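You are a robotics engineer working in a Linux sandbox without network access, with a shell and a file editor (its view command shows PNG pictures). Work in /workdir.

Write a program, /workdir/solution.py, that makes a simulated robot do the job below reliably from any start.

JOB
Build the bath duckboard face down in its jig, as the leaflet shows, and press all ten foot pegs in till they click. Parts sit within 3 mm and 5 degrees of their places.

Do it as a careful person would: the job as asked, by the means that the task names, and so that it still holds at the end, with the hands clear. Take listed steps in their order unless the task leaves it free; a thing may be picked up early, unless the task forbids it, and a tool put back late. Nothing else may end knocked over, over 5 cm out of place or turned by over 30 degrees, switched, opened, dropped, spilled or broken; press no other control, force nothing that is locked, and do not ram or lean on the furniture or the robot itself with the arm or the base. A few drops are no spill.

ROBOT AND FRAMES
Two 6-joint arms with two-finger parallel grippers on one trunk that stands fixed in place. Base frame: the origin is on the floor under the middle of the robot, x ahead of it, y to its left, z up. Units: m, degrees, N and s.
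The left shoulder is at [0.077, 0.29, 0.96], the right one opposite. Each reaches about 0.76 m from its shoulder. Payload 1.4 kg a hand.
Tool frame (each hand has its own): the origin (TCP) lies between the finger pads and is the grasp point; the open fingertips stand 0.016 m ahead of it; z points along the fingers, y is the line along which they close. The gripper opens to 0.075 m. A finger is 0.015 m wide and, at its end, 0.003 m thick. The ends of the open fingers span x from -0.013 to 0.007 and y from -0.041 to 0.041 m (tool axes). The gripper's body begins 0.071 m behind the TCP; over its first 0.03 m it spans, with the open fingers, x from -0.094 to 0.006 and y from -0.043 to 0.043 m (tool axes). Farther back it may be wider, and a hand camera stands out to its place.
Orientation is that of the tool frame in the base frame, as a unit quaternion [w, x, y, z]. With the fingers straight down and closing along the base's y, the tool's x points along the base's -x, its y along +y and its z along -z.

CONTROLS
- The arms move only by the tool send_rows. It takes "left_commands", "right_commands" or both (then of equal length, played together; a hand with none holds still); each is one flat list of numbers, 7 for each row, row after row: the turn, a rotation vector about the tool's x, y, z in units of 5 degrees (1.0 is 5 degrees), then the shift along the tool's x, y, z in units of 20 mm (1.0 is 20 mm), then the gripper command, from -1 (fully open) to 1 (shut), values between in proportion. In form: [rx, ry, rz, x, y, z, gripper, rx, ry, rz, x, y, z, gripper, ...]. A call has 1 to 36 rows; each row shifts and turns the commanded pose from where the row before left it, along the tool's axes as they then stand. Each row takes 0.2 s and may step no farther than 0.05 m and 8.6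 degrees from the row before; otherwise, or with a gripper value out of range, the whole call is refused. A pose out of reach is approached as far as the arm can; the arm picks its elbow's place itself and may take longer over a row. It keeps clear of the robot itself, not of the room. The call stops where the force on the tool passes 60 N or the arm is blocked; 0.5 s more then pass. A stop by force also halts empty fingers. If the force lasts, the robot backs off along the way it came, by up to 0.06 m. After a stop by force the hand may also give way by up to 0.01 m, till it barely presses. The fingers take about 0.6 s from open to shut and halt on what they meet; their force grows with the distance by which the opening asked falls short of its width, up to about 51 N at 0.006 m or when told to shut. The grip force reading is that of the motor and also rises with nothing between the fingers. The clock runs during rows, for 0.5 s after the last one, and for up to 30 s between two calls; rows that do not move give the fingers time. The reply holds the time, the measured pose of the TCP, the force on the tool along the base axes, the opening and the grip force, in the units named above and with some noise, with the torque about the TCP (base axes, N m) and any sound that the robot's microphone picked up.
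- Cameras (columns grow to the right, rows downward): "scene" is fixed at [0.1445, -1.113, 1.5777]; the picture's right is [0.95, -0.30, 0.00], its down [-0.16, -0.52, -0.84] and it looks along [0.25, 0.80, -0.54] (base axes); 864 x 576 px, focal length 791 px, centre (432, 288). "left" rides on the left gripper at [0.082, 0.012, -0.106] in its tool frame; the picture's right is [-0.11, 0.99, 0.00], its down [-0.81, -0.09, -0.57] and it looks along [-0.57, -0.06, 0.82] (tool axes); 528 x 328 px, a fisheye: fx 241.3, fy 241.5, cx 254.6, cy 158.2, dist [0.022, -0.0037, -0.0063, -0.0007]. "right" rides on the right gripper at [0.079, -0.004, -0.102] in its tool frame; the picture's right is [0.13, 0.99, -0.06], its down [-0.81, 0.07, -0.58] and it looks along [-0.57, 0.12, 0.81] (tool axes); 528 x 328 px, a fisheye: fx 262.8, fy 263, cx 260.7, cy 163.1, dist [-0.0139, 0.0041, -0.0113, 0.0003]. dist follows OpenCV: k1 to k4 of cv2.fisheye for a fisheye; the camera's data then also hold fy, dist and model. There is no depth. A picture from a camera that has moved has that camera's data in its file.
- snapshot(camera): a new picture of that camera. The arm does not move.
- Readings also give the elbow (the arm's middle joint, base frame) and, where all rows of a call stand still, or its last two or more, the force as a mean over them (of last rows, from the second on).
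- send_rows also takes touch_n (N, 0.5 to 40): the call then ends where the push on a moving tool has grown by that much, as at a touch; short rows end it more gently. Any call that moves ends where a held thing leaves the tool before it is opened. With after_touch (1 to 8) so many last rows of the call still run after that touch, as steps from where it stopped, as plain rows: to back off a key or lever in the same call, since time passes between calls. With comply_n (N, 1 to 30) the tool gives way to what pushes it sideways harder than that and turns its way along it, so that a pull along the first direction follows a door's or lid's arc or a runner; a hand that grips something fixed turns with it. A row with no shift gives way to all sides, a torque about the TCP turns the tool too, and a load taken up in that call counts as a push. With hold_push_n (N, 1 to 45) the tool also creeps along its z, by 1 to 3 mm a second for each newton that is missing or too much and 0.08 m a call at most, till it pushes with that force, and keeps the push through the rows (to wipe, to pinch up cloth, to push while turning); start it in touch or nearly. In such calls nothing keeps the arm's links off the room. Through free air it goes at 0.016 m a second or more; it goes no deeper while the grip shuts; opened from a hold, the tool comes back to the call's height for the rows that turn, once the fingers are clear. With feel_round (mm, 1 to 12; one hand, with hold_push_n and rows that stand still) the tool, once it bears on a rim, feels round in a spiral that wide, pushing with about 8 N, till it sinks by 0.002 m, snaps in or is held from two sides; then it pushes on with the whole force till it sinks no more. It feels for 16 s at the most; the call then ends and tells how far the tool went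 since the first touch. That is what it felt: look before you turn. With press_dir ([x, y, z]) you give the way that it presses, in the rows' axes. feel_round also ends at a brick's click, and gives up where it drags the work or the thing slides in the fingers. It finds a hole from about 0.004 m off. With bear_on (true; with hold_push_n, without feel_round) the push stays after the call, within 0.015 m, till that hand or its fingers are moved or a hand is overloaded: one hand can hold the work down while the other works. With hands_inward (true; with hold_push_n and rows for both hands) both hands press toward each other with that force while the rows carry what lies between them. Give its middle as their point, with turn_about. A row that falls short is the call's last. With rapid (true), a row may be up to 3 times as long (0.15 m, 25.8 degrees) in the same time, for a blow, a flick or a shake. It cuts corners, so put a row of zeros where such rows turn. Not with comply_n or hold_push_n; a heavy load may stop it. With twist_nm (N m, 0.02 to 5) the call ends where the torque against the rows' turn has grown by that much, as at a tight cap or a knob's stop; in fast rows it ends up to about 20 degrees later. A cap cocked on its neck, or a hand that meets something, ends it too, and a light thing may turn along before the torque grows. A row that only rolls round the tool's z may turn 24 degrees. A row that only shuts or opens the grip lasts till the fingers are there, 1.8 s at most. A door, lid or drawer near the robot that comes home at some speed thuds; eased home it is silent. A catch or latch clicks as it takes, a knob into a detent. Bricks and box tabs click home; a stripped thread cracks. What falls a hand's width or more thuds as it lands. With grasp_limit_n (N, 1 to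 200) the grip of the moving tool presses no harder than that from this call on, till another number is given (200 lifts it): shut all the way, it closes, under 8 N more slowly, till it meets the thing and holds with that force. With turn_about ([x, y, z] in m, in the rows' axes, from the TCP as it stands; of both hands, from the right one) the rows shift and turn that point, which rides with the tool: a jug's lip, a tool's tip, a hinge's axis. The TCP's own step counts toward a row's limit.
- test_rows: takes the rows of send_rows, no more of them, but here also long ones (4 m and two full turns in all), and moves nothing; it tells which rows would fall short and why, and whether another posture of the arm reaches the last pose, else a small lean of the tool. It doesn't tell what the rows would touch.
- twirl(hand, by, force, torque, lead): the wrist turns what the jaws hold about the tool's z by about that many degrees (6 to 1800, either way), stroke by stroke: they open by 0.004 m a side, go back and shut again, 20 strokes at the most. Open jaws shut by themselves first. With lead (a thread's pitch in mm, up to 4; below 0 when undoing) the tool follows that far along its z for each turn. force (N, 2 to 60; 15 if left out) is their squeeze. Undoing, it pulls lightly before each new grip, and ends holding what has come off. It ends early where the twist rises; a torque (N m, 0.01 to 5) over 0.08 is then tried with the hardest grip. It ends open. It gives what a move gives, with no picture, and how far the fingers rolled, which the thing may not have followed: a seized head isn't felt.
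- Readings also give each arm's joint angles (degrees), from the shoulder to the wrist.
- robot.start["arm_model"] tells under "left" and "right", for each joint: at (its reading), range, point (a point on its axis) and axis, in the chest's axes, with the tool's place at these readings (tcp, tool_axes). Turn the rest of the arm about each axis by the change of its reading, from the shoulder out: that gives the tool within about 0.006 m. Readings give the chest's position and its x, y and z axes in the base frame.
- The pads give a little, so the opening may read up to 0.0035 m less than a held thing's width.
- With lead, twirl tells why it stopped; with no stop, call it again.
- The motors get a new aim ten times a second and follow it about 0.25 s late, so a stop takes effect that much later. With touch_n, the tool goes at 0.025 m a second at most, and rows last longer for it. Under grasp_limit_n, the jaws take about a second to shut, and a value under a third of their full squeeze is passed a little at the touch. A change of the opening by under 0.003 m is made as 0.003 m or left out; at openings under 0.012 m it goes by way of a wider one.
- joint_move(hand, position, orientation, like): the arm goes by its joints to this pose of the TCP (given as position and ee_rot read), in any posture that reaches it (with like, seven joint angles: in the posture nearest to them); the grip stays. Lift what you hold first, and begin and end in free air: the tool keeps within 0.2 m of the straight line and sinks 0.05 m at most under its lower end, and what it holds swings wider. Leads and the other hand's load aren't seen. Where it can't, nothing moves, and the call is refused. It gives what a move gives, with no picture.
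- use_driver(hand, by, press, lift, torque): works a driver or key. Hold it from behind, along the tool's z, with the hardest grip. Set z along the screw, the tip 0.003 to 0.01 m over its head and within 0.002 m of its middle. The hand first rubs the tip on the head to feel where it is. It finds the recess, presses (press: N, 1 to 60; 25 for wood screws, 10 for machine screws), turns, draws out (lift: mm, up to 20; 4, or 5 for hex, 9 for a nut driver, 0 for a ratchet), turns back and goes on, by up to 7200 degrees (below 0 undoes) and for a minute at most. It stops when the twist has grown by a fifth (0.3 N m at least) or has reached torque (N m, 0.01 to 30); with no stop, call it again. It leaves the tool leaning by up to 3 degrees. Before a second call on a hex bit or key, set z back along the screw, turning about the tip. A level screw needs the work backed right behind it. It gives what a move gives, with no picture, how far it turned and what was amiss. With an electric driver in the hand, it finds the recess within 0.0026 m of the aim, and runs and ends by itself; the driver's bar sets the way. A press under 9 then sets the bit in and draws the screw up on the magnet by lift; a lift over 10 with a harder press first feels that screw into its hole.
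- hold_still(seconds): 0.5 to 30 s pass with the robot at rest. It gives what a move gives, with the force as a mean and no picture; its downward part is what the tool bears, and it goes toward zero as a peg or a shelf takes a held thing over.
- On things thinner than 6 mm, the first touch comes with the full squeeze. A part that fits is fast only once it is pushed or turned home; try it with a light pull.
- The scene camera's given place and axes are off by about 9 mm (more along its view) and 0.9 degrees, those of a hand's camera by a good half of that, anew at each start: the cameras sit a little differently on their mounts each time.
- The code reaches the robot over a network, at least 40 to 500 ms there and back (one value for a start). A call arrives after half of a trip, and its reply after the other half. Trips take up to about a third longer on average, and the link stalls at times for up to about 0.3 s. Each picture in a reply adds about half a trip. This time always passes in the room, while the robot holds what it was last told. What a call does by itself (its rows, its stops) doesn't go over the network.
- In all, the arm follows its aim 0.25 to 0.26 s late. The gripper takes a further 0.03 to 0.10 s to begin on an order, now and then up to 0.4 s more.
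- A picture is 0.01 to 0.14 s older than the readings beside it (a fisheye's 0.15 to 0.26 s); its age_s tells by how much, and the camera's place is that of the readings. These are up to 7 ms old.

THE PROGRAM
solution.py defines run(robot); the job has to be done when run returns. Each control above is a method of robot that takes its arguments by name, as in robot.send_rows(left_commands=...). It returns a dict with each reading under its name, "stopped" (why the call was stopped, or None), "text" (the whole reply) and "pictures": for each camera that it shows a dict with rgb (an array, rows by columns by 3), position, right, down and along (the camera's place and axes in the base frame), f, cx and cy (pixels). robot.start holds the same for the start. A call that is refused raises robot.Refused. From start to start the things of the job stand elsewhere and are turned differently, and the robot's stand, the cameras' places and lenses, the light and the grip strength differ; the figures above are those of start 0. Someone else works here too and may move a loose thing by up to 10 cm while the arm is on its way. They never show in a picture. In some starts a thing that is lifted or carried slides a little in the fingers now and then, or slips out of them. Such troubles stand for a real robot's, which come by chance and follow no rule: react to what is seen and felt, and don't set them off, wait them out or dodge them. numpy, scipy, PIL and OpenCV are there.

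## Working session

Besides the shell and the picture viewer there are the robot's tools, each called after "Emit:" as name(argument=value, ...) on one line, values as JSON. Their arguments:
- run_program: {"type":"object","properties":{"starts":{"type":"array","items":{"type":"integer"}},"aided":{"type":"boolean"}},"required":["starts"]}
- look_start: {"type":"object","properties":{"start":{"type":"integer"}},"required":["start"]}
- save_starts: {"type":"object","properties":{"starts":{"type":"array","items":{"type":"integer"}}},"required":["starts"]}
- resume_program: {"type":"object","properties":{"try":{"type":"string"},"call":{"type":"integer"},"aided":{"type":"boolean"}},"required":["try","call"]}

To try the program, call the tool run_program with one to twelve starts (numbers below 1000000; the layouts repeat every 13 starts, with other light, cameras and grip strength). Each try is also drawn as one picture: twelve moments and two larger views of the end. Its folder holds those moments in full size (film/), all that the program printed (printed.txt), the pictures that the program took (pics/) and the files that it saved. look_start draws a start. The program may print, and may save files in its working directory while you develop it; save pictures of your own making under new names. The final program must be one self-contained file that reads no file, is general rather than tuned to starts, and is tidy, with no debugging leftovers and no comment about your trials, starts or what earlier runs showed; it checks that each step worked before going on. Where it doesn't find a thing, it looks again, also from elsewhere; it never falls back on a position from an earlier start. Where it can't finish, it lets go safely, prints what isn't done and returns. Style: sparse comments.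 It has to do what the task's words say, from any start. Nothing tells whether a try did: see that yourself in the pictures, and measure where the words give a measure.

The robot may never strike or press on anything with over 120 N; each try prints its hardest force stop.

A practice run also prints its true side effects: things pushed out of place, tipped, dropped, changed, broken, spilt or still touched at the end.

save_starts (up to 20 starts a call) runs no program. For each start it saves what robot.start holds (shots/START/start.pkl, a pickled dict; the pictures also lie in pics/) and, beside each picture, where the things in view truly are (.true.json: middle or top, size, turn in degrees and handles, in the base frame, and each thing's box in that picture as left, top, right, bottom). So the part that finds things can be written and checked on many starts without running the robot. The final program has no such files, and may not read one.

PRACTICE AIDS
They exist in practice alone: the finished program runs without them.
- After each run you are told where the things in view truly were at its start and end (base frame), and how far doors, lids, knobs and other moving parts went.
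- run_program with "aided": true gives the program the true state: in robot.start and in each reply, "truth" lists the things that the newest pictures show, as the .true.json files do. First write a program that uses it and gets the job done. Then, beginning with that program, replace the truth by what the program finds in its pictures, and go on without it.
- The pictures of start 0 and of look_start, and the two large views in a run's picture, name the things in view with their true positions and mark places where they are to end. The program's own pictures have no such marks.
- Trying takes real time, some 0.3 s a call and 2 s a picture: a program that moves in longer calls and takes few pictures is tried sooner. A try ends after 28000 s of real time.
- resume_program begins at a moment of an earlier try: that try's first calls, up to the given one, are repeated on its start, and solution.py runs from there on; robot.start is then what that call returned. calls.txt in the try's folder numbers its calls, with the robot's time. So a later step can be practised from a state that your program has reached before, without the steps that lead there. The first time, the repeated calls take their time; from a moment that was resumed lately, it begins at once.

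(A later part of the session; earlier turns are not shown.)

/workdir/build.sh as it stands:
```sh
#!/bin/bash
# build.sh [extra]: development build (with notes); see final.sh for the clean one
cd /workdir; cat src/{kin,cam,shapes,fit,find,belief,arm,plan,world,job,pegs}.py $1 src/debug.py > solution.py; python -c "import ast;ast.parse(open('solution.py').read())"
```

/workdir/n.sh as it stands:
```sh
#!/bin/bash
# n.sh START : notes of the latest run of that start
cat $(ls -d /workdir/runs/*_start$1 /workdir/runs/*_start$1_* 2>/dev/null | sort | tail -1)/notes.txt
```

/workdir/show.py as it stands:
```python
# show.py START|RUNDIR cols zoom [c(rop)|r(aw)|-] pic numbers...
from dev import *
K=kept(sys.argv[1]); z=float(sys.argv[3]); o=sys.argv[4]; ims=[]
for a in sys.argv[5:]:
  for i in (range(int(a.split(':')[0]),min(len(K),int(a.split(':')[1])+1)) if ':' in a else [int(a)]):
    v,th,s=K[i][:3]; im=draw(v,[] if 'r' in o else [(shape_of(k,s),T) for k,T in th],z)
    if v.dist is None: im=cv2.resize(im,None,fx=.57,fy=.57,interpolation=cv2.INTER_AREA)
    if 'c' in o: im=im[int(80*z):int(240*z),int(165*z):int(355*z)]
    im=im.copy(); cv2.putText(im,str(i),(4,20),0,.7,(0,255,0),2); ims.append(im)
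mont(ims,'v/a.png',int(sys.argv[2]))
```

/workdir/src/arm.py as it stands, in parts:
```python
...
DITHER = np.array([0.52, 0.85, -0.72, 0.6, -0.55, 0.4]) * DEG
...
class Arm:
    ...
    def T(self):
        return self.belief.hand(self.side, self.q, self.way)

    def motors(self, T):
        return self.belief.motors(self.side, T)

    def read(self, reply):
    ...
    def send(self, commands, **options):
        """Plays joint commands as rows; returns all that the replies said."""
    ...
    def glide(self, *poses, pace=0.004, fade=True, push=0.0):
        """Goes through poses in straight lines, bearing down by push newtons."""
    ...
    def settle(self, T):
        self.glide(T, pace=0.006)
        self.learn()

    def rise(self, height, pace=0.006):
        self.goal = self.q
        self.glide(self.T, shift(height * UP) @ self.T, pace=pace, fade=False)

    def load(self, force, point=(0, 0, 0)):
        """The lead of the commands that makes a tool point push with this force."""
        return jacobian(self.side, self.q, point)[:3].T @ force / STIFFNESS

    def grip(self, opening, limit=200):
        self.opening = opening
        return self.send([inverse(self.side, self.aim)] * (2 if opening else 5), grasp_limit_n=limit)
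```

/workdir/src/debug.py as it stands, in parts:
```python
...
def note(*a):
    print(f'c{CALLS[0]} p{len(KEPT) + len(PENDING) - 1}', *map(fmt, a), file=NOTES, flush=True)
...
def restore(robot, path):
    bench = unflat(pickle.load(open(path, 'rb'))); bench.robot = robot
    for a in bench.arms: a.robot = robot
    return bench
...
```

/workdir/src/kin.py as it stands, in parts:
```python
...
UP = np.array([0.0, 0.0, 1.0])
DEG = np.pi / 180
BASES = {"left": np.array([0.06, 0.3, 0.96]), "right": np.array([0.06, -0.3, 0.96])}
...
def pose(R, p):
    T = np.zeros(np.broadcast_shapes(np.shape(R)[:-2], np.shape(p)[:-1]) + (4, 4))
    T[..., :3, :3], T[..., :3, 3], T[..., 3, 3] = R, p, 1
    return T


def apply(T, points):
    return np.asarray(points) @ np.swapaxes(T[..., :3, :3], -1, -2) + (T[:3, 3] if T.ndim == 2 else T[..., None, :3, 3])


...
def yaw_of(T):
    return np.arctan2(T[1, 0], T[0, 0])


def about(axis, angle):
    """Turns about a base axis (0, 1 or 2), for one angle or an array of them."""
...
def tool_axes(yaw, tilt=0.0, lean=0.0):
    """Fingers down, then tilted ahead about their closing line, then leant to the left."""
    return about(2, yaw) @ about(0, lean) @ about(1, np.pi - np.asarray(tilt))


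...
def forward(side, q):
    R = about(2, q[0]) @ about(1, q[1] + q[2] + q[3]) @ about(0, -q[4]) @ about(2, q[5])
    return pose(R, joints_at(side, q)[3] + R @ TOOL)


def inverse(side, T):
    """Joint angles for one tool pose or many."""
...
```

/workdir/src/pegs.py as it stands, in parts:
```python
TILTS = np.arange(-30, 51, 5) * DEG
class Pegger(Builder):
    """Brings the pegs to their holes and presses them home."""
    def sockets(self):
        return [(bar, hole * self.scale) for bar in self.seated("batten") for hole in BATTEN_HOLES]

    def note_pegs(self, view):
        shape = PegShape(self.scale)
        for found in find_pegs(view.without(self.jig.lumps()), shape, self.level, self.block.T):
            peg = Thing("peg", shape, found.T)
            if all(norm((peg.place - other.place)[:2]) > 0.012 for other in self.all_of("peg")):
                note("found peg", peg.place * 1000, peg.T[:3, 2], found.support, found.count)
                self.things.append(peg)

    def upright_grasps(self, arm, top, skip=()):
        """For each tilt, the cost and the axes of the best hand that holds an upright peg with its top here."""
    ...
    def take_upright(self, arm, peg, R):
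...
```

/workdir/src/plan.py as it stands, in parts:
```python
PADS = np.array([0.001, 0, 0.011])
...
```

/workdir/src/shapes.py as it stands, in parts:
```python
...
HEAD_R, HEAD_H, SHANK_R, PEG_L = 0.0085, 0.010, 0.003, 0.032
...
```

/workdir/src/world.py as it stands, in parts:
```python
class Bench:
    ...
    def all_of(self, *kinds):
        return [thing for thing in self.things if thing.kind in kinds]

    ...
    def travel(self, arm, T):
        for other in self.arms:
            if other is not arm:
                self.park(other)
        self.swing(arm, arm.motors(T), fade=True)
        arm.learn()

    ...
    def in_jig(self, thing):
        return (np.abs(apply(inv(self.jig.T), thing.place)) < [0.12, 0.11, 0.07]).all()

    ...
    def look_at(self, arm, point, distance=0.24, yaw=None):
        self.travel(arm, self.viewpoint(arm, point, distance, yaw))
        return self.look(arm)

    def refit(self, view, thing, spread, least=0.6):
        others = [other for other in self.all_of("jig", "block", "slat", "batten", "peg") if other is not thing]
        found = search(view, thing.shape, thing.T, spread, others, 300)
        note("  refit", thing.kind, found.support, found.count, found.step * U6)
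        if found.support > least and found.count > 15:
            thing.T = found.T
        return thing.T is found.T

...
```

```bash
cd /workdir && for s in 0 12; do ./n.sh $s | grep -v "  jig\|  refit\|found\|closed\|at grasp" | cut -c1-150 | grep -v "^ " ; echo; done
```

```text
c15 p1 mount left [-0.10 -0.14 0.12 -2.2 0.31 3.9] [0.91 0.89 0.86 0.83]
c27 p5 mount right [0.37 0.02 0.13 3.7 4.2 -10.1] [0.91 0.91 0.97 0.86]
c27 p9 scale 98.16 745.09 [566.2 68.4 754.9]
c27 p9 CHECKPOINT calibrated
c30 p10 block 0.98 57 [533.1 -285.4 770.4] 2.70
c30 p10 plan slat 4 left 5.96 0 tilt -15.00 along 0.02 roll 16.00
c44 p14 miss [0.17 -0.29 0.05 -0.13 -2.4 11.0]
c46 p15 miss [-0.40 -0.04 0.08 -0.48 -2.5 0.93]
c49 p16 LEFT [16.1 -0.80 0.08 0.05 0.18 -0.14]
c49 p16 plan slat 3 left 2.87 0 tilt 45.00 along -0.03 roll 0.00
c62 p20 miss [0.15 -0.17 -0.13 2.9 0.20 13.8]
c64 p21 miss [-0.57 0.12 0.15 -0.84 -0.62 3.4]
c66 p22 miss [1.4 0.18 -0.01 1.4 4.5 5.3]
c68 p23 miss [1.3 0.76 0.13 -0.76 -0.41 2.1]
c70 p24 miss [0.70 -0.25 -0.07 0.79 -0.11 0.27]
c73 p25 LEFT [-0.59 -0.13 0.02 0.08 -0.38 -0.69]
c73 p25 plan slat 2 left 1.04 0 tilt 30.00 along -0.00 roll 0.00
c84 p29 miss [-0.44 0.09 -0.09 -2.1 -2.0 4.8]
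c86 p30 miss [0.44 -0.18 0.04 1.1 1.4 13.2]
c88 p31 miss [-0.06 0.05 0.02 0.00 0.37 -0.38]
c91 p32 LEFT [-0.21 0.19 -0.10 0.91 0.52 -1.1]
c91 p32 plan slat 1 left 0.28 0 tilt 15.00 along 0.00 roll 0.00
c102 p36 miss [0.25 -0.14 -0.05 1.6 0.63 7.8]
c104 p37 miss [-0.39 0.18 -0.11 -0.01 0.16 -0.42]
c107 p38 LEFT [0.16 -0.39 -0.14 0.31 0.41 -0.44]
c107 p38 plan slat 0 left 0.05 0 tilt 5.00 along -0.00 roll 0.00
c118 p42 miss [0.10 -0.07 0.03 -0.51 0.29 9.8]
c120 p43 miss [-1.3 0.16 -0.12 -1.4 -4.4 5.1]
c122 p44 miss [-0.97 0.25 -0.07 0.40 0.50 -0.11]
c125 p45 LEFT [-0.08 -0.10 -0.05 -0.07 -0.14 -0.50]
c125 p45 CHECKPOINT slat
c125 p45 plan batten 1 right 1.04 0 tilt 30.00 along -0.00 roll 0.00
c138 p49 miss [-0.01 0.14 -0.08 -0.68 -0.70 8.9]
c140 p50 miss [0.09 -0.25 -0.10 5.5 0.29 4.3]
c142 p51 miss [0.05 -0.05 0.00 -0.08 0.20 0.24]
c145 p52 LEFT [-1.4 0.08 0.07 0.04 0.11 0.31]
c145 p52 plan batten 0 right 2.82 0 tilt 45.00 along -0.04 roll 0.00
c160 p57 miss [-0.65 -0.29 -0.30 0.59 -3.5 5.6]
c162 p58 miss [0.32 -0.12 0.21 -0.68 2.1 12.0]
c164 p59 miss [1.2 0.21 0.80 -0.73 0.22 10.7]
c166 p60 FAILED it is not in the hand as it should be 22.40
c172 p61 plan batten 0 left 4.12 0 tilt 20.00 along -0.01 roll 12.00
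c185 p65 miss [-0.14 -0.03 0.24 -0.01 2.2 11.7]
c187 p66 miss [-0.33 -0.27 -0.14 2.3 -1.2 4.9]
c189 p67 miss [-0.18 -0.05 0.13 -2.8 0.44 0.36]
c192 p68 LEFT [7.0 0.26 0.10 -1.9 0.29 0.86]
c192 p68 CHECKPOINT batten
c195 p69 tilt -5.00 0.00 0.14
c205 p73 hover [-1.6 3.8 4.4] [6.5 -10.8]
c207 p74 hover [2.9 -2.4 2.8] [4.7 -4.1]
c209 p75 hover [2.2 -0.36 7.2] [4.6 -3.9]
c211 p76 Traceback (most recent call last):
<run_path>.Failure: it is not in the hand as it should be

c211 p76 real 774.54 cpu 21.80

c15 p1 mount left [-0.58 -0.08 -0.08 -1.1 -2.6 -5.8] [0.86 0.82 0.89 0.83]
c26 p5 mount right [0.44 -0.22 0.06 -5.2 2.2 4.7] [0.88 0.89 0.86 0.82]
c26 p9 scale 94.93 742.55 [521.3 9.1 752.0]
c26 p9 CHECKPOINT calibrated
c29 p10 block 1.00 58 [408.4 -286.8 768.6] -13.51
c29 p10 plan slat 0 left 0.17 5.32 tilt 10.00 along -0.01 roll 0.00
c42 p12 plan slat 0 right 2.31 0 tilt 40.00 along 0.03 roll 0.00
c57 p16 miss [0.10 -0.07 -0.17 0.67 0.67 9.3]
c59 p17 miss [0.13 1.7 -0.10 -2.1 0.67 2.9]
c61 p18 miss [0.10 0.12 0.10 2.0 0.31 -0.21]
c64 p19 LEFT [0.26 -0.08 -0.03 -1.3 0.27 0.14]
c64 p19 plan slat 1 left 4.33 0 tilt 35.00 along 0.02 roll 8.00
c74 p21 SAID stopped in row 8 (left hand): the held thing left the tool; the commanded pose is now the measured one
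c74 p21 STOP stopped in row 8 (left hand): the held thing left the tool; the commanded pose is now the measured one
c74 p21 FAILED stopped in row 8 (left hand): the held thing left the tool; the commanded pose is now the measured one 0.00
c79 p22 plan slat 1 left 4.25 0 tilt 35.00 along 0.02 roll 8.00
c89 p25 miss [0.34 -0.24 -0.01 0.76 -0.20 9.2]
c91 p26 miss [-0.99 0.23 0.02 0.49 -4.0 1.1]
c93 p27 miss [-0.89 0.04 0.03 0.47 0.57 0.56]
c96 p28 LEFT [-4.5 -0.10 0.04 1.9 0.70 0.31]
c96 p28 plan slat 2 left 1.38 0 tilt 30.00 along 0.01 roll 0.00
c105 p31 miss [0.11 0.02 -0.19 -0.73 1.7 10.1]
c107 p32 miss [0.07 -0.21 0.12 0.88 0.39 12.0]
c109 p33 miss [-1.6 0.08 0.17 -1.3 -6.8 5.3]
c111 p34 miss [-0.79 0.06 -0.19 0.32 0.39 0.02]
c114 p35 LEFT [-0.34 0.04 -0.22 0.56 0.12 0.24]
c114 p35 plan slat 3 left 0.30 0 tilt 10.00 along -0.01 roll 0.00
c125 p39 miss [0.14 0.03 -0.12 0.77 -0.74 8.6]
c127 p40 miss [1.5 -0.22 0.22 0.45 6.8 5.7]
c129 p41 miss [0.84 -0.14 -0.20 -0.53 -0.41 0.35]
c132 p42 LEFT [-1.8 0.24 -0.10 0.41 0.51 -0.06]
c132 p42 plan slat 4 left 0.43 0 tilt 15.00 along -0.01 roll 0.00
c141 p45 miss [0.21 0.03 0.09 -0.55 1.5 12.0]
c143 p46 miss [-0.08 -0.15 0.00 -0.65 0.44 0.48]
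c146 p47 LEFT [-0.98 0.29 0.02 0.14 -0.25 -0.04]
c146 p47 CHECKPOINT slat
c146 p47 plan batten 1 left 1.61 0 tilt 35.00 along -0.03 roll 0.00
c155 p50 miss [-0.07 0.03 -0.20 -0.55 0.43 11.3]
c157 p51 miss [-0.18 -0.04 0.01 0.66 -0.33 0.10]
c160 p52 LEFT [0.24 0.11 -0.03 -0.57 0.37 0.40]
c160 p52 plan batten 0 right 0.40 0 tilt 10.00 along -0.01 roll 0.00
c173 p56 miss [0.02 -0.00 0.06 -1.6 -1.4 12.5]
c175 p57 miss [-0.05 -0.29 -0.06 0.10 0.30 11.9]
c177 p58 miss [-0.06 -0.08 -0.00 0.70 0.12 -0.40]
c180 p59 LEFT [0.14 0.06 -0.05 -1.1 -0.25 -0.34]
c180 p59 CHECKPOINT batten
c182 p60 tilt 0.00 0.12 0.00
c194 p65 hover [-4.3 -3.0 1.1] [1.1 1.3]
c196 p66 hover [-3.8 -1.4 1.5] [1.3 1.1]
c198 p67 hover [0.15 -0.78 4.0] [0.65 0.95]
c200 p68 Traceback (most recent call last):
<run_path>.Failure: it is not in the hand as it should be

c200 p68 real 781.46 cpu 30.15
```

```bash
cd /workdir && python show.py 6 4 2.5 c 56:63; ./n.sh 6 | sed -n '/tilt 5.00/,$p' | tail -42 | cut -c1-140 | grep -v "^ "
```

```text
c158 p57 at grasp [0.05 0.08 -0.10 -0.70 0.16 -0.35]
c159 p57 closed 13.70
c162 p57   jig right 0.72 47 [-0.26 -0.10 0.01 1.8 -2.0 0.36] 3.00
c162 p58   refit peg 0.75 18 [-0.37 -0.25 -0.00 1.2 -0.26 0.83]
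c162 p58   refit batten 0.98 51 [-0.04 -0.01 0.16 -0.23 -0.44 0.10]
c164 p58   jig right 0.75 44 [0.13 0.16 0.18 -0.75 0.65 -0.56] 3.60
c164 p59   refit peg 0.79 19 [-0.02 0.14 -0.00 -0.01 -0.06 0.01]
c164 p59   refit batten 0.96 46 [0.01 0.01 -0.08 0.04 0.47 -0.08]
c164 p59 hover [0.07 0.91 4.1] [-0.76 0.23]
c166 p59   jig right 0.71 41 [0.09 -0.08 0.02 0.82 0.51 -1.2] 4.17
c166 p60   refit peg 0.62 15 [-0.29 -0.33 -0.00 0.02 -0.11 0.01]
c166 p60   refit peg 0.80 24 [-0.08 9.9 -0.00 3.3 -0.18 -4.1]
c166 p60   refit batten 0.96 45 [0.04 0.01 -0.23 -0.18 0.65 -0.15]
c166 p60 down [6.7 0.07 -1.4] [-9.9 6.0]
c168 p60   jig right 0.68 40 [0.20 0.15 0.04 -0.39 0.52 0.20] 1.74
c168 p61   refit peg 0.77 17 [-0.18 0.47 0.00 0.04 -0.06 -0.05]
c168 p61   refit batten 0.84 41 [0.05 0.02 -0.12 0.29 0.58 -0.12]
c168 p61 push 5 [6.5 0.56 -2.9] [-9.9 6.4] [2.3 2.5 9.9]
c170 p61   jig right 0.67 36 [0.00 0.03 0.04 -0.35 -0.07 -0.43] 0.75
c170 p62   refit peg 0.82 18 [-0.18 0.38 -0.00 0.03 0.02 -0.01]
c170 p62   refit batten 0.73 36 [0.04 0.00 -0.10 0.67 0.39 -0.07]
c170 p62 push 10 [6.3 0.79 -3.9] [-10.2 6.6] [-5.4 -5.3 12.6]
c172 p62   jig right 0.54 31 [0.17 0.04 0.08 -0.01 0.63 0.02] 1.93
c172 p63   refit peg 0.83 15 [-0.11 0.40 0.00 0.04 0.03 0.02]
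c172 p63   refit peg 0.83 15 [1.3 1.8 -0.01 0.53 0.29 -0.26]
c172 p63 Traceback (most recent call last):
<run_path>.Failure: it is not in the hand as it should be

c172 p63 real 592.41 cpu 16.69
```

View /workdir/v/a.png

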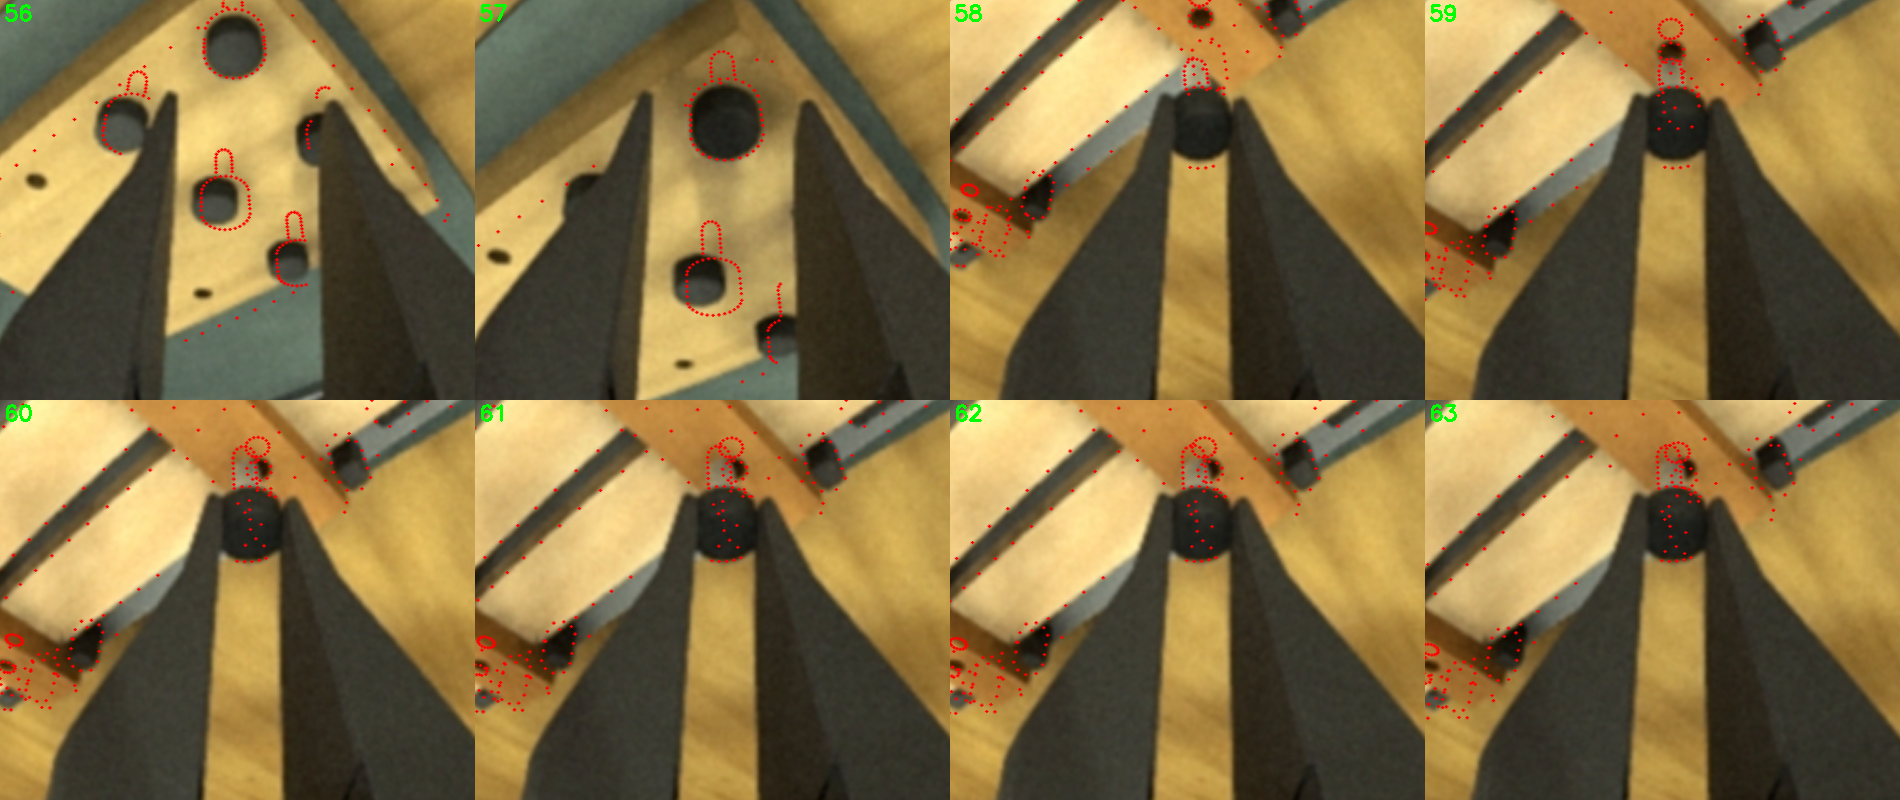

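```bash
cd /workdir
cat > src/x8.py <<'E'
def run(robot):
    job = restore(robot, '/workdir/runs/014_start6/batten.pkl')
    arm = job.arms[1]
    job.note_pegs(job.look_at(arm, apply(job.block.T, [-0.03, 0, 0]), 0.26))
    for n, k in enumerate(np.argsort([norm(apply(o.T, h) - BASES['right']) for o, h in job.sockets()])[[0, 1]]):
        owner, hole = job.sockets()[k]
        peg = [p for p in job.all_of("peg") if p.T[2, 2] > .9 and not job.in_jig(p)][0]
        c1, R1 = job.upright_grasps(arm, peg.place, [peg]); c2, R2 = job.upright_grasps(arm, apply(owner.T, hole + HEAD_H * UP))
        best = (c1 + c2 + (TILTS / .6) ** 2).argmin(); note('tilt', TILTS[best] / DEG, c1[best], c2[best])
        job.take_upright(arm, peg, R1[best]); R = R2[best]
        length = PEG_L * job.scale
        ax = about(2, yaw_of(R) + np.pi)
        def over(height, off=(0, 0)):
            return pose(R, apply(owner.T, hole) + ax @ [*off, 0] * .001 + height * UP - R @ apply(arm.hold, -length * UP))
        def miss():
            return (apply(arm.T @ arm.hold, -length * UP) - apply(owner.T, hole)) @ ax * 1000
        def look(spread):
            view = job.look(arm)
            peg.T = arm.T @ arm.hold
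            if spread and job.refit(view, peg, spread): arm.hold = inv(arm.T) @ peg.T
            job.refit(view, owner, [0.3, 0.2, 0.3, 1, 1, 0.3])
        def sink(a, b, off, shake, n=8):
            path = arm.motors(np.array([over(h, off) for h in np.r_[np.linspace(a, b, n), b, b, b]]))
            sizes = np.r_[np.ones(len(path) - 1), 0]
            arm.goal = path[-1]
            arm.send(path - arm.bias + np.outer(sizes * (-1) ** np.arange(len(sizes))[::-1], DITHER * shake))
        job.travel(arm, over(0.025))
        look([1.5, 3, 0.1, 1, 0.7, 1])
        arm.settle(over(.005)); look([0.3, 0.5, 0.1, 0.3, 0.3, 0.3])
        if n == 0:
            for off in [(0, 0), (1.5, 0), (-1.5, 0), (0, 1.5), (0, -1.5), (2.5, 0), (-2.5, 0), (0, 2.5), (0, -2.5), (0, 0)]:
                arm.settle(over(.005, off)); a = miss()
                sink(.005, -.008, off, np.array([.7, 1.6, 1.6, 1.6, .7, .7]))
                note('trial', off, a, miss(), arm.reply['right_force'])
            look(None)
            arm.glide(over(-0.02), pace=0.002); note('deep', miss(), arm.reply['right_force']); look(None)
            for force in (5, 10, 15, 20, 30, 40):
                arm.send([arm.goal + arm.load(-force * k * UP, PADS) for k in (0.7, 0.85, 1, 1, 1)])
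                note("push", force, miss(), arm.reply[arm.side + "_force"], arm.width * 1000); look(None)
            note(list(arm.reply))
            arm.send([arm.goal + arm.load(-force * k * UP, PADS) for k in (0.7, 0.4, 0.2, 0.05, 0.05)])
        else:
            arm.settle(over(.003, (2, 2))); note('hover', miss())
            r = robot.send_rows(right_commands=[0, 0, 0, 0, 0, 0, 1] * 3, hold_push_n=30, feel_round=5, press_dir=(-arm.aim[2, :3]).tolist())
            arm.read(r); note('felt', miss(), r['clock'], r['right_force']); look(None)
            note(robot.test_rows(right_commands=[0, 0, 0, 0, 0, 0, 1]))
            arm.aim = forward(arm.side, arm.q)
        note('relaxed', miss())
        arm.grip(0.03)
        arm.held = None
        arm.rise(0.04); job.look(arm); note(arm.reply['clock'], (arm.q - arm.goal) / DEG)
E
./build.sh src/x8.py
```

```text
(no output)
```

Emit:
resume_program(try="014_start6", call=150)

```text
start 6: the program ran to its end; ended at 513 s after 49 calls; force stops 0; side effects: db foot3 is still touched; picture: runs/015_start6/film.png
truly, at the start (base frame, m): duckboard jig middle [0.512, 0.114, 0.753], turned -84.0 degrees; cypress slat middle [0.495, 0.279, 0.745], turned -180.0 degrees; cypress slat middle [0.517, 0.338, 0.745], turned 178.0 degrees; cypress slat middle [0.489, 0.402, 0.745], turned -180.0 degrees; cypress slat middle [0.498, 0.449, 0.745], turned 180.0 degrees; cypress slat middle [0.491, 0.502, 0.745], turned -178.0 degrees; notched batten middle [0.518, -0.056, 0.747], turned 92.0 degrees; notched batten middle [0.529, -0.097, 0.747], turned -85.0 degrees; foot peg middle [0.431, -0.163, 0.757], turned 97.0 degrees; foot peg middle [0.433, -0.207, 0.757], turned -81.0 degrees; foot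 peg middle [0.435, -0.251, 0.757], turned -88.0 degrees; foot peg middle [0.474, -0.162, 0.757], turned -51.0 degrees; foot peg middle [0.476, -0.205, 0.757], turned 176.0 degrees; foot peg middle [0.478, -0.249, 0.757], turned -88.0 degrees; foot peg middle [0.652, -0.142, 0.746], turned 171.0 degrees; foot peg middle [0.548, -0.33, 0.739], turned -29.0 degrees
truly, at the end (base frame, m): duckboard jig middle [0.512, 0.114, 0.753], turned -84.0 degrees; cypress slat middle [0.59, 0.123, 0.754], turned -84.0 degrees; cypress slat middle [0.513, 0.114, 0.754], turned 96.0 degrees; cypress slat middle [0.552, 0.119, 0.754], turned 96.0 degrees; cypress slat middle [0.434, 0.106, 0.754], turned 96.0 degrees; cypress slat middle [0.474, 0.11, 0.754], turned 96.0 degrees; notched batten middle [0.52, 0.054, 0.766], turned 96.0 degrees; notched batten middle [0.506, 0.175, 0.765], turned -83.0 degrees; foot peg middle [0.431, -0.163, 0.757], turned 97.0 degrees; foot peg middle [0.433, -0.207, 0.757], turned -81.0 degrees; foot peg middle [0.435, -0.251, 0.757], turned -88.0 degrees; foot peg middle [0.443, 0.048, 0.788], turned 69.0 degrees; foot peg middle [0.476, -0.206, 0.757], turned 176.0 degrees; foot peg middle [0.478, -0.249, 0.757], turned -88.0 degrees; foot peg middle [0.652, -0.142, 0.746], turned 171.0 degrees; foot peg middle [0.548, -0.33, 0.739], turned -29.0 degrees
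.2f}' for v in np.ravel(x)) + ']'
                                                              ~~~~~~~~^^^^^^^^^^^^^^^^^^^^^^^^^^^^^^^^^^^^^^^^^^^^^^^^^^^^^^^^^^^^^^^^
  File "solution.py", line 1344, in <genexpr>
    if isinstance(x, (np.ndarray, list, tuple)): return '[' + ' '.join(f'{v:.1f}' if abs(v) >= 1 else f'{v:.2f}' for v in np.ravel(x)) + ']'
                                                                                     ~~~^^^
TypeError: bad operand type for abs(): 'numpy.str_'
```

```bash
cd /workdir; ./n.sh 6 | grep -v "  jig\|found" | cut -c1-150 | grep -v "^ "; python show.py 6 4 2.5 cr 3:12
```

```text
c3 p0 tilt 0.00 0.22 0.12
c5 p1   refit peg 1.00 23 [-0.00 -0.23 -0.00 1.6 2.6 -0.16]
c7 p2   refit peg 1.00 23 [0.00 -0.07 -0.00 0.22 0.00 -0.09]
c7 p2 at grasp [0.33 0.04 0.03 0.33 -1.1 0.14]
c8 p2 closed 13.70
c12 p3   refit peg 0.64 14 [-0.22 0.53 0.00 1.1 -0.15 0.59]
c12 p3   refit batten 1.00 54 [-0.00 0.02 -0.03 -0.04 0.16 -0.03]
c14 p4   refit peg 0.55 11 [-0.04 -0.01 -0.00 0.07 -0.08 0.05]
c14 p4   refit batten 0.98 48 [-0.01 0.01 -0.03 -0.19 0.08 -0.03]
c16 p4 trial [0.00 0.00] [-1.8 -0.71 9.9] [-0.26 -0.32 -6.4] [-1.5 -1.4 1.1]
c18 p4 trial [1.5 0.00] [2.9 0.14 2.0] [2.5 -0.86 -0.92] [-8.2 -8.6 0.60]
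c20 p4 trial [-1.5 0.00] [-1.9 1.8 3.9] [-1.8 -0.03 -3.0] [-7.3 -8.0 -0.20]
c22 p4 trial [0.00 1.5] [0.20 2.2 3.7] [-0.35 0.85 -6.5] [2.3 2.3 -0.10]
c24 p4 trial [0.00 -1.5] [-0.17 -0.41 5.1] [-0.22 -6.6 -0.04] [7.7 9.0 1.4]
c26 p4 trial [2.5 0.00] [1.9 0.22 4.8] [2.2 -2.2 -0.39] [-6.5 -7.0 0.60]
c28 p4 trial [-2.5 0.00] [-3.3 0.27 6.6] [-2.6 -5.7 -0.13] [-0.40 -0.20 1.6]
c30 p4 trial [0.00 2.5] [1.2 1.3 5.4] [0.40 -1.6 -0.57] [-0.10 0.90 2.5]
c32 p4 trial [0.00 -2.5] [-0.71 -2.5 4.6] [1.2 -6.6 0.41] [5.5 5.5 0.50]
c34 p4 trial [0.00 0.00] [0.90 -1.6 5.1] [0.14 -1.6 -0.36] [-4.3 -4.4 1.2]
c35 p5   refit batten 1.00 45 [-0.02 -0.00 0.06 0.43 0.19 0.04]
c36 p5 deep [-0.61 -4.1 -0.94] [-8.2 -9.0 3.4]
c37 p6   refit batten 0.98 45 [-0.01 -0.00 -0.08 -0.01 0.07 -0.03]
c38 p6 push 5 [-1.1 -4.0 -2.2] [0.40 0.90 10.1] 14.40
c39 p7   refit batten 0.83 38 [0.02 0.01 -0.14 -0.17 0.58 -0.10]
c40 p7 push 10 [-0.03 -3.6 -3.3] [-4.1 -1.9 13.8] 14.40
c41 p8   refit batten 0.76 34 [0.03 0.02 -0.05 0.22 0.33 -0.07]
c42 p8 push 15 [0.27 -3.5 -4.6] [-6.5 -7.0 18.5] 14.40
c43 p9   refit batten 0.63 29 [0.03 -0.01 -0.20 0.20 0.69 -0.08]
c44 p9 push 20 [0.68 -3.3 -6.4] [-1.6 -0.60 22.6] 14.40
c45 p10   refit batten 0.61 28 [0.03 -0.01 -0.13 0.48 0.85 -0.05]
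c46 p10 push 30 [1.5 -0.68 -14.6] [-2.0 0.90 30.6] 14.40
c47 p11   refit batten 0.43 20 [-0.03 0.02 0.27 0.84 2.7 -0.02]
c48 p11 push 40 [1.9 -0.22 -18.3] [-5.0 -0.80 38.1] 14.40
c49 p12   refit batten 0.45 20 [-0.00 0.02 0.27 1.1 2.7 -0.05]
c49 p12 Traceback (most recent call last):
TypeError: bad operand type for abs(): 'numpy.str_'

c49 p12 real 421.98 cpu 2.82
```

View /workdir/v/a.png

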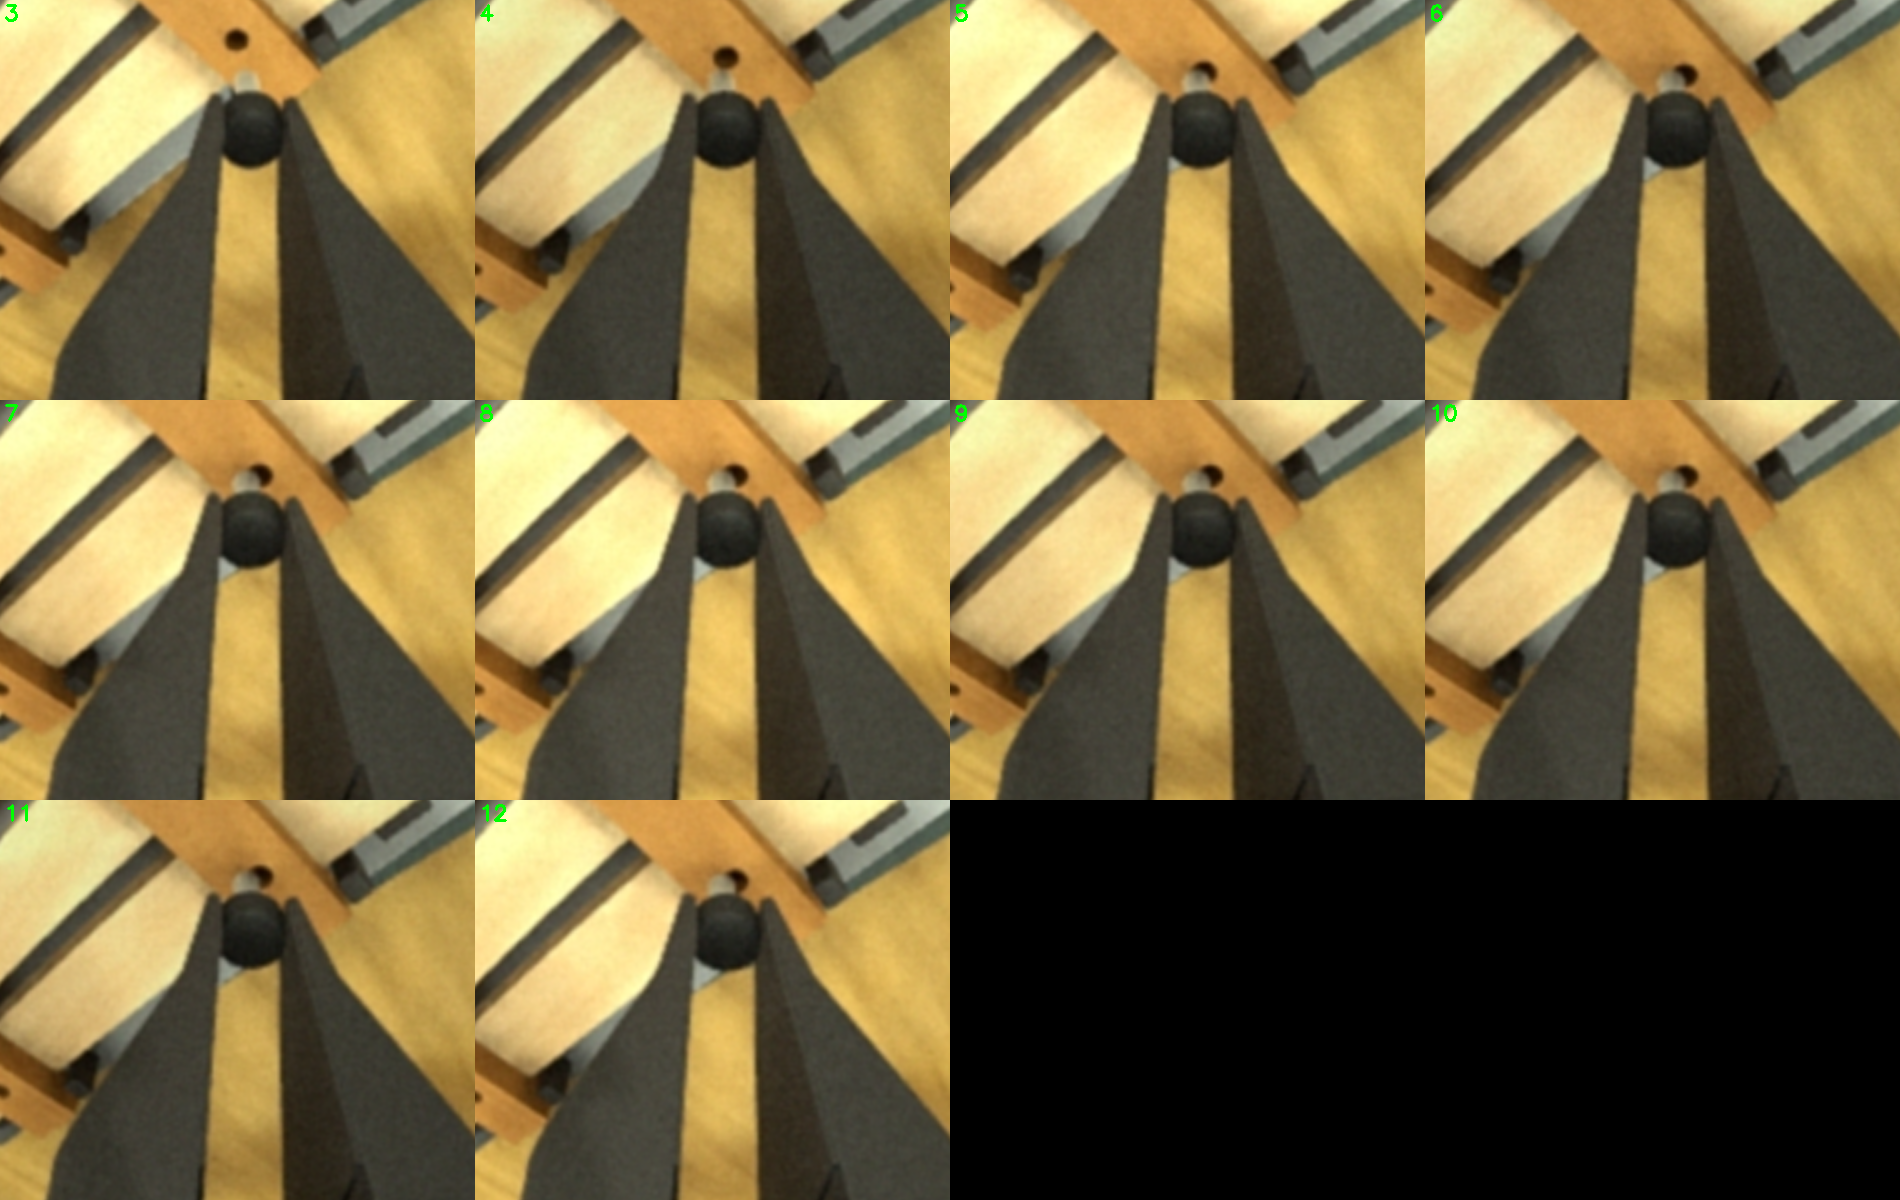

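```bash
cd /workdir && cat src/x2.py src/x3.py; ls runs; head -5 runs/015_start6/calls.txt | cut -c1-200; tail -3 runs/015_start6/calls.txt | cut -c1-200
```

```text
np.set_printoptions(precision=2,suppress=True,linewidth=200)
def probe(robot):
    L = Arm(robot, 'left')
    j = robot.start['truth'][0]; jig = np.array(j['centre']); z0 = j['foot_top_z'][0]
    def show(tag):
        q = inverse('left', L.meas(), False); qc = inverse('left', L.cmd, False)
        print(tag, L.meas()[:3,3]*1000, 'cmd-meas', (L.cmd[:3,3]-L.meas()[:3,3])*1000, 'q', q/DEG, 'dq', (qc-q)/DEG, L.r.get('left_mean force', L.r['left_force']), L.r['left_moment'])
    L.grip = 1
    for tilt, dx in ((0, -0.03), (30, 0.04)):
        R = tool_axes(-8*DEG, tilt*DEG)
        L.go(pose(R, [jig[0]+dx, jig[1], z0+0.07])); show('above'); L.snap()
        L.go(pose(R, [jig[0]+dx, jig[1], z0-0.005]), step=0.004, still=0, touch_n=6); show('touch'); 
        print(L.r['stopped'], [l for l in L.r['text'].split('\n') if not l.startswith(('left_','right_','chest'))])
        L.cmd = L.meas()
        L.rows([L.cmd]*3); show('still'); L.snap()
        q0 = inverse('left', L.cmd, False)
        J = jacobian('left', q0, (0,0,0.016))
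        for F in (5, 10, 15, 20, 30, 20, 10, 0):
            q = q0 + J[2] * -F / np.array([80,80,80,20,20,20])
            L.go(forward('left', q), step=0.005, still=4); show('F%d'%F)
            if L.r['stopped']: L.cmd = L.meas(); break
            if F in (15, 30): L.snap()
        print('J', J[2]*100)
        L.go(pose(R, [jig[0]+dx, jig[1], z0+0.07])); show('above')
    Tj = pose(rot([0,0,j['yaw']*DEG]), [jig[0], jig[1], z0])
    s = j['size'][0]/0.27
    R = tool_axes(24*DEG, 0)
    L.go(pose(R, apply(Tj, [-0.0485*s, -0.07, 0.07])))
    L.go(pose(R, apply(Tj, [-0.0485*s, -0.07, 0.04]))); L.snap()
    for y in (-.09,-.1,-.11,-.12,-.13):
        L.go(pose(R, apply(Tj, [-0.0485*s, y, 0.04])), step=0.004); show('push'); L.snap(); print(LOG[-1]['truth'][0])
def probe(robot):
    L = Arm(robot, 'left'); R = Arm(robot, 'right')
    park = lambda A: jgo(A, forward(A.side, np.array([(60 if A is L else -60), 0, 95, 80, 0, 0]) * DEG))
    park(L); park(R); L.snap('scene')
    th = LOG[-1]['truth']
    C = lambda n: np.array([t['centre'] for t in th if n in t['name']])
    jig = C('jig')[0]
    for A in (L, R):
        a = np.arctan2(*(jig - BASES[A.side])[1::-1])
        for d, y, g in ((0.33, 0, -1), (0.25, -1.2, -0.3), (0.25, 1.2, 0.3), (0.2, 0, 1)):
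            A.grip = g; jgo(A, look_pose(A.side, jig, d, a + y, 1)); A.snap()
        A.grip = -1
        if A is L:
            jgo(A, look_pose(A.side, np.median(C('slat'), 0), 0.3)); A.snap()
        else:
            jgo(A, look_pose(A.side, C('batten').mean(0), 0.3)); A.snap()
            P = C('peg'); c = P[:6].mean(0) + [0.05, 0, 0]
            for off, d, y in (([0.03, 0, 0], 0.3, 0), ([-.03, 0, 0], 0.2, 0), ([0.08, 0.06, 0], 0.2, -1.5), ([0.08, -0.06, 0], 0.2, 1.5)):
                jgo(A, look_pose(A.side, c + off, d, y)); A.snap()
        T = A.cmd.copy(); q = inverse(A.side, T)[0]; q[1] -= 0.3; jgo(A, forward(A.side, q))
        park(A)
002_start5
003_start5
004_start1
006_start5
007_start0
007_start1
007_start10
007_start11
007_start12
007_start2
007_start3
007_start4
007_start6
007_start7
007_start8
007_start9
008_start5
009_start5
010_start3
010_start7
011_start6
012_start6
013_start3
013_start6
013_start7
013_start9
014_start0
014_start12
014_start3
014_start6
015_start6
1 6.4 s send_rows
2 9.6 s send_rows
3 9.6 s snapshot
4 10.7 s snapshot
5 18.6 s send_rows
197 510.9 s snapshot
198 512.7 s send_rows
199 512.7 s snapshot
```

```bash
cd /workdir && cat > src/x9.py <<'E'
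def run(robot):
    job = Pegger(robot); arm = job.arms[1]; log = []
    def go(tag, cmds):
        arm.send(cmds); log.append((tag, np.array(cmds[-1]), arm.q.copy(), arm.reply['clock']))
    for pi, (p, tilt) in enumerate((([0.45, -0.1, 0.87], 0), ([0.62, -0.15, 0.87], 30))):
        T = pose(tool_axes(0.4, tilt * DEG), p); q0 = inverse('right', T)
        go('init', list(np.linspace(arm.q, q0, 8)))
        if pi == 0:
            for d in np.r_[np.arange(0, 2.01, .125), np.arange(2, -1.01, -.125)]:
                go('stair', [q0 + d * DEG])
        rng = np.random.default_rng(1)
        for n in (2, 4, 8):
            for rep in range(6):
                q1 = q0 + rng.normal(size=6) * .3 * DEG
                s = np.array([1, 1, -1, -1, 1, 1]) * (1 if rep < 4 else -1)
                back = q1 - s * np.array([1.2, 2.8, 2.4, 2, 1.8, 1.6]) * DEG
                t = 1 - np.linspace(1, 0, n + 1)[:, None] ** 2
                go(f'ramp{pi}_{n}_{s[0]}', [back] + list(back + t * (q1 - back)))
        go('wait', [log[-1][1]] * 10)
    pickle.dump(log, open('log.pkl', 'wb'))
E
sed -i "s/if isinstance(x, (np.ndarray, list, tuple)): return/if isinstance(x, (np.ndarray, list, tuple)) and np.asarray(x).dtype.kind in 'fib': return/" src/debug.py
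./build.sh src/x9.py
```

```text
(no output)
```

Emit:
run_program(starts=[6,0])

```text
start 6: the program ran to its end; ended at 112 s after 82 calls; force stops 0; side effects: none; picture: runs/016_start6/film.png
truly, at the start (base frame, m): duckboard jig middle [0.512, 0.114, 0.753], turned -84.0 degrees; cypress slat middle [0.495, 0.279, 0.745], turned -180.0 degrees; cypress slat middle [0.517, 0.338, 0.745], turned 178.0 degrees; cypress slat middle [0.489, 0.402, 0.745], turned -180.0 degrees; cypress slat middle [0.498, 0.449, 0.745], turned 180.0 degrees; cypress slat middle [0.491, 0.502, 0.745], turned -178.0 degrees; notched batten middle [0.518, -0.056, 0.747], turned 92.0 degrees; notched batten middle [0.529, -0.097, 0.747], turned -85.0 degrees; foot peg middle [0.431, -0.163, 0.757], turned 97.0 degrees; foot peg middle [0.433, -0.207, 0.757], turned -81.0 degrees; foot peg middle [0.435, -0.251, 0.757], turned -88.0 degrees; foot peg middle [0.474, -0.162, 0.757], turned -51.0 degrees; foot peg middle [0.476, -0.205, 0.757], turned 176.0 degrees; foot peg middle [0.478, -0.249, 0.757], turned -88.0 degrees; foot peg middle [0.652, -0.142, 0.746], turned 171.0 degrees; foot peg middle [0.548, -0.33, 0.739], turned -29.0 degrees
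truly, at the end (base frame, m): duckboard jig middle [0.512, 0.114, 0.753], turned -84.0 degrees; cypress slat middle [0.495, 0.279, 0.745], turned -180.0 degrees; cypress slat middle [0.517, 0.338, 0.745], turned 178.0 degrees; cypress slat middle [0.489, 0.402, 0.745], turned -180.0 degrees; cypress slat middle [0.498, 0.449, 0.745], turned 180.0 degrees; cypress slat middle [0.491, 0.502, 0.745], turned -178.0 degrees; notched batten middle [0.518, -0.056, 0.747], turned 92.0 degrees; notched batten middle [0.529, -0.097, 0.747], turned -85.0 degrees; foot peg middle [0.431, -0.163, 0.757], turned 97.0 degrees; foot peg middle [0.433, -0.207, 0.757], turned -81.0 degrees; foot peg middle [0.435, -0.251, 0.757], turned -88.0 degrees; foot peg middle [0.474, -0.162, 0.757], turned -51.0 degrees; foot peg middle [0.476, -0.205, 0.757], turned 176.0 degrees; foot peg middle [0.478, -0.249, 0.757], turned -88.0 degrees; foot peg middle [0.652, -0.142, 0.746], turned 171.0 degrees; foot peg middle [0.548, -0.33, 0.739], turned -29.0 degrees

start 0: the program ran to its end; ended at 122 s after 82 calls; force stops 0; side effects: none; picture: runs/016_start0/film.png
truly, at the start (base frame, m): duckboard jig middle [0.567, 0.061, 0.767], turned -85.0 degrees; cypress slat middle [0.37, 0.131, 0.751], turned -92.0 degrees; cypress slat middle [0.555, 0.273, 0.759], turned 180.0 degrees; cypress slat middle [0.533, 0.326, 0.759], turned 177.0 degrees; cypress slat middle [0.528, 0.405, 0.759], turned -180.0 degrees; cypress slat middle [0.534, 0.454, 0.759], turned -178.0 degrees; notched batten middle [0.54, -0.126, 0.761], turned 86.0 degrees; notched batten middle [0.46, -0.178, 0.761], turned -88.0 degrees; foot peg middle [0.464, -0.247, 0.772], turned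 -90.0 degrees; foot peg middle [0.466, -0.292, 0.772], turned 45.0 degrees; foot peg middle [0.467, -0.338, 0.772], turned -88.0 degrees; foot peg middle [0.509, -0.245, 0.772], turned 10.0 degrees; foot peg middle [0.51, -0.291, 0.772], turned -132.0 degrees; foot peg middle [0.512, -0.336, 0.772], turned 178.0 degrees; foot peg middle [0.664, -0.231, 0.76], turned 121.0 degrees; foot peg middle [0.629, -0.313, 0.76], turned -98.0 degrees
truly, at the end (base frame, m): duckboard jig middle [0.567, 0.061, 0.767], turned -85.0 degrees; cypress slat middle [0.37, 0.131, 0.751], turned -92.0 degrees; cypress slat middle [0.555, 0.273, 0.759], turned 180.0 degrees; cypress slat middle [0.533, 0.326, 0.759], turned 177.0 degrees; cypress slat middle [0.528, 0.405, 0.759], turned -180.0 degrees; cypress slat middle [0.534, 0.454, 0.759], turned -178.0 degrees; notched batten middle [0.54, -0.126, 0.761], turned 86.0 degrees; notched batten middle [0.46, -0.178, 0.761], turned -88.0 degrees; foot peg middle [0.464, -0.247, 0.772], turned -90.0 degrees; foot peg middle [0.466, -0.292, 0.772], turned 45.0 degrees; foot peg middle [0.467, -0.338, 0.772], turned -88.0 degrees; foot peg middle [0.509, -0.245, 0.772], turned 10.0 degrees; foot peg middle [0.51, -0.291, 0.772], turned -132.0 degrees; foot peg middle [0.512, -0.336, 0.772], turned 178.0 degrees; foot peg middle [0.664, -0.231, 0.76], turned 121.0 degrees; foot peg middle [0.629, -0.313, 0.76], turned -98.0 degrees
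```

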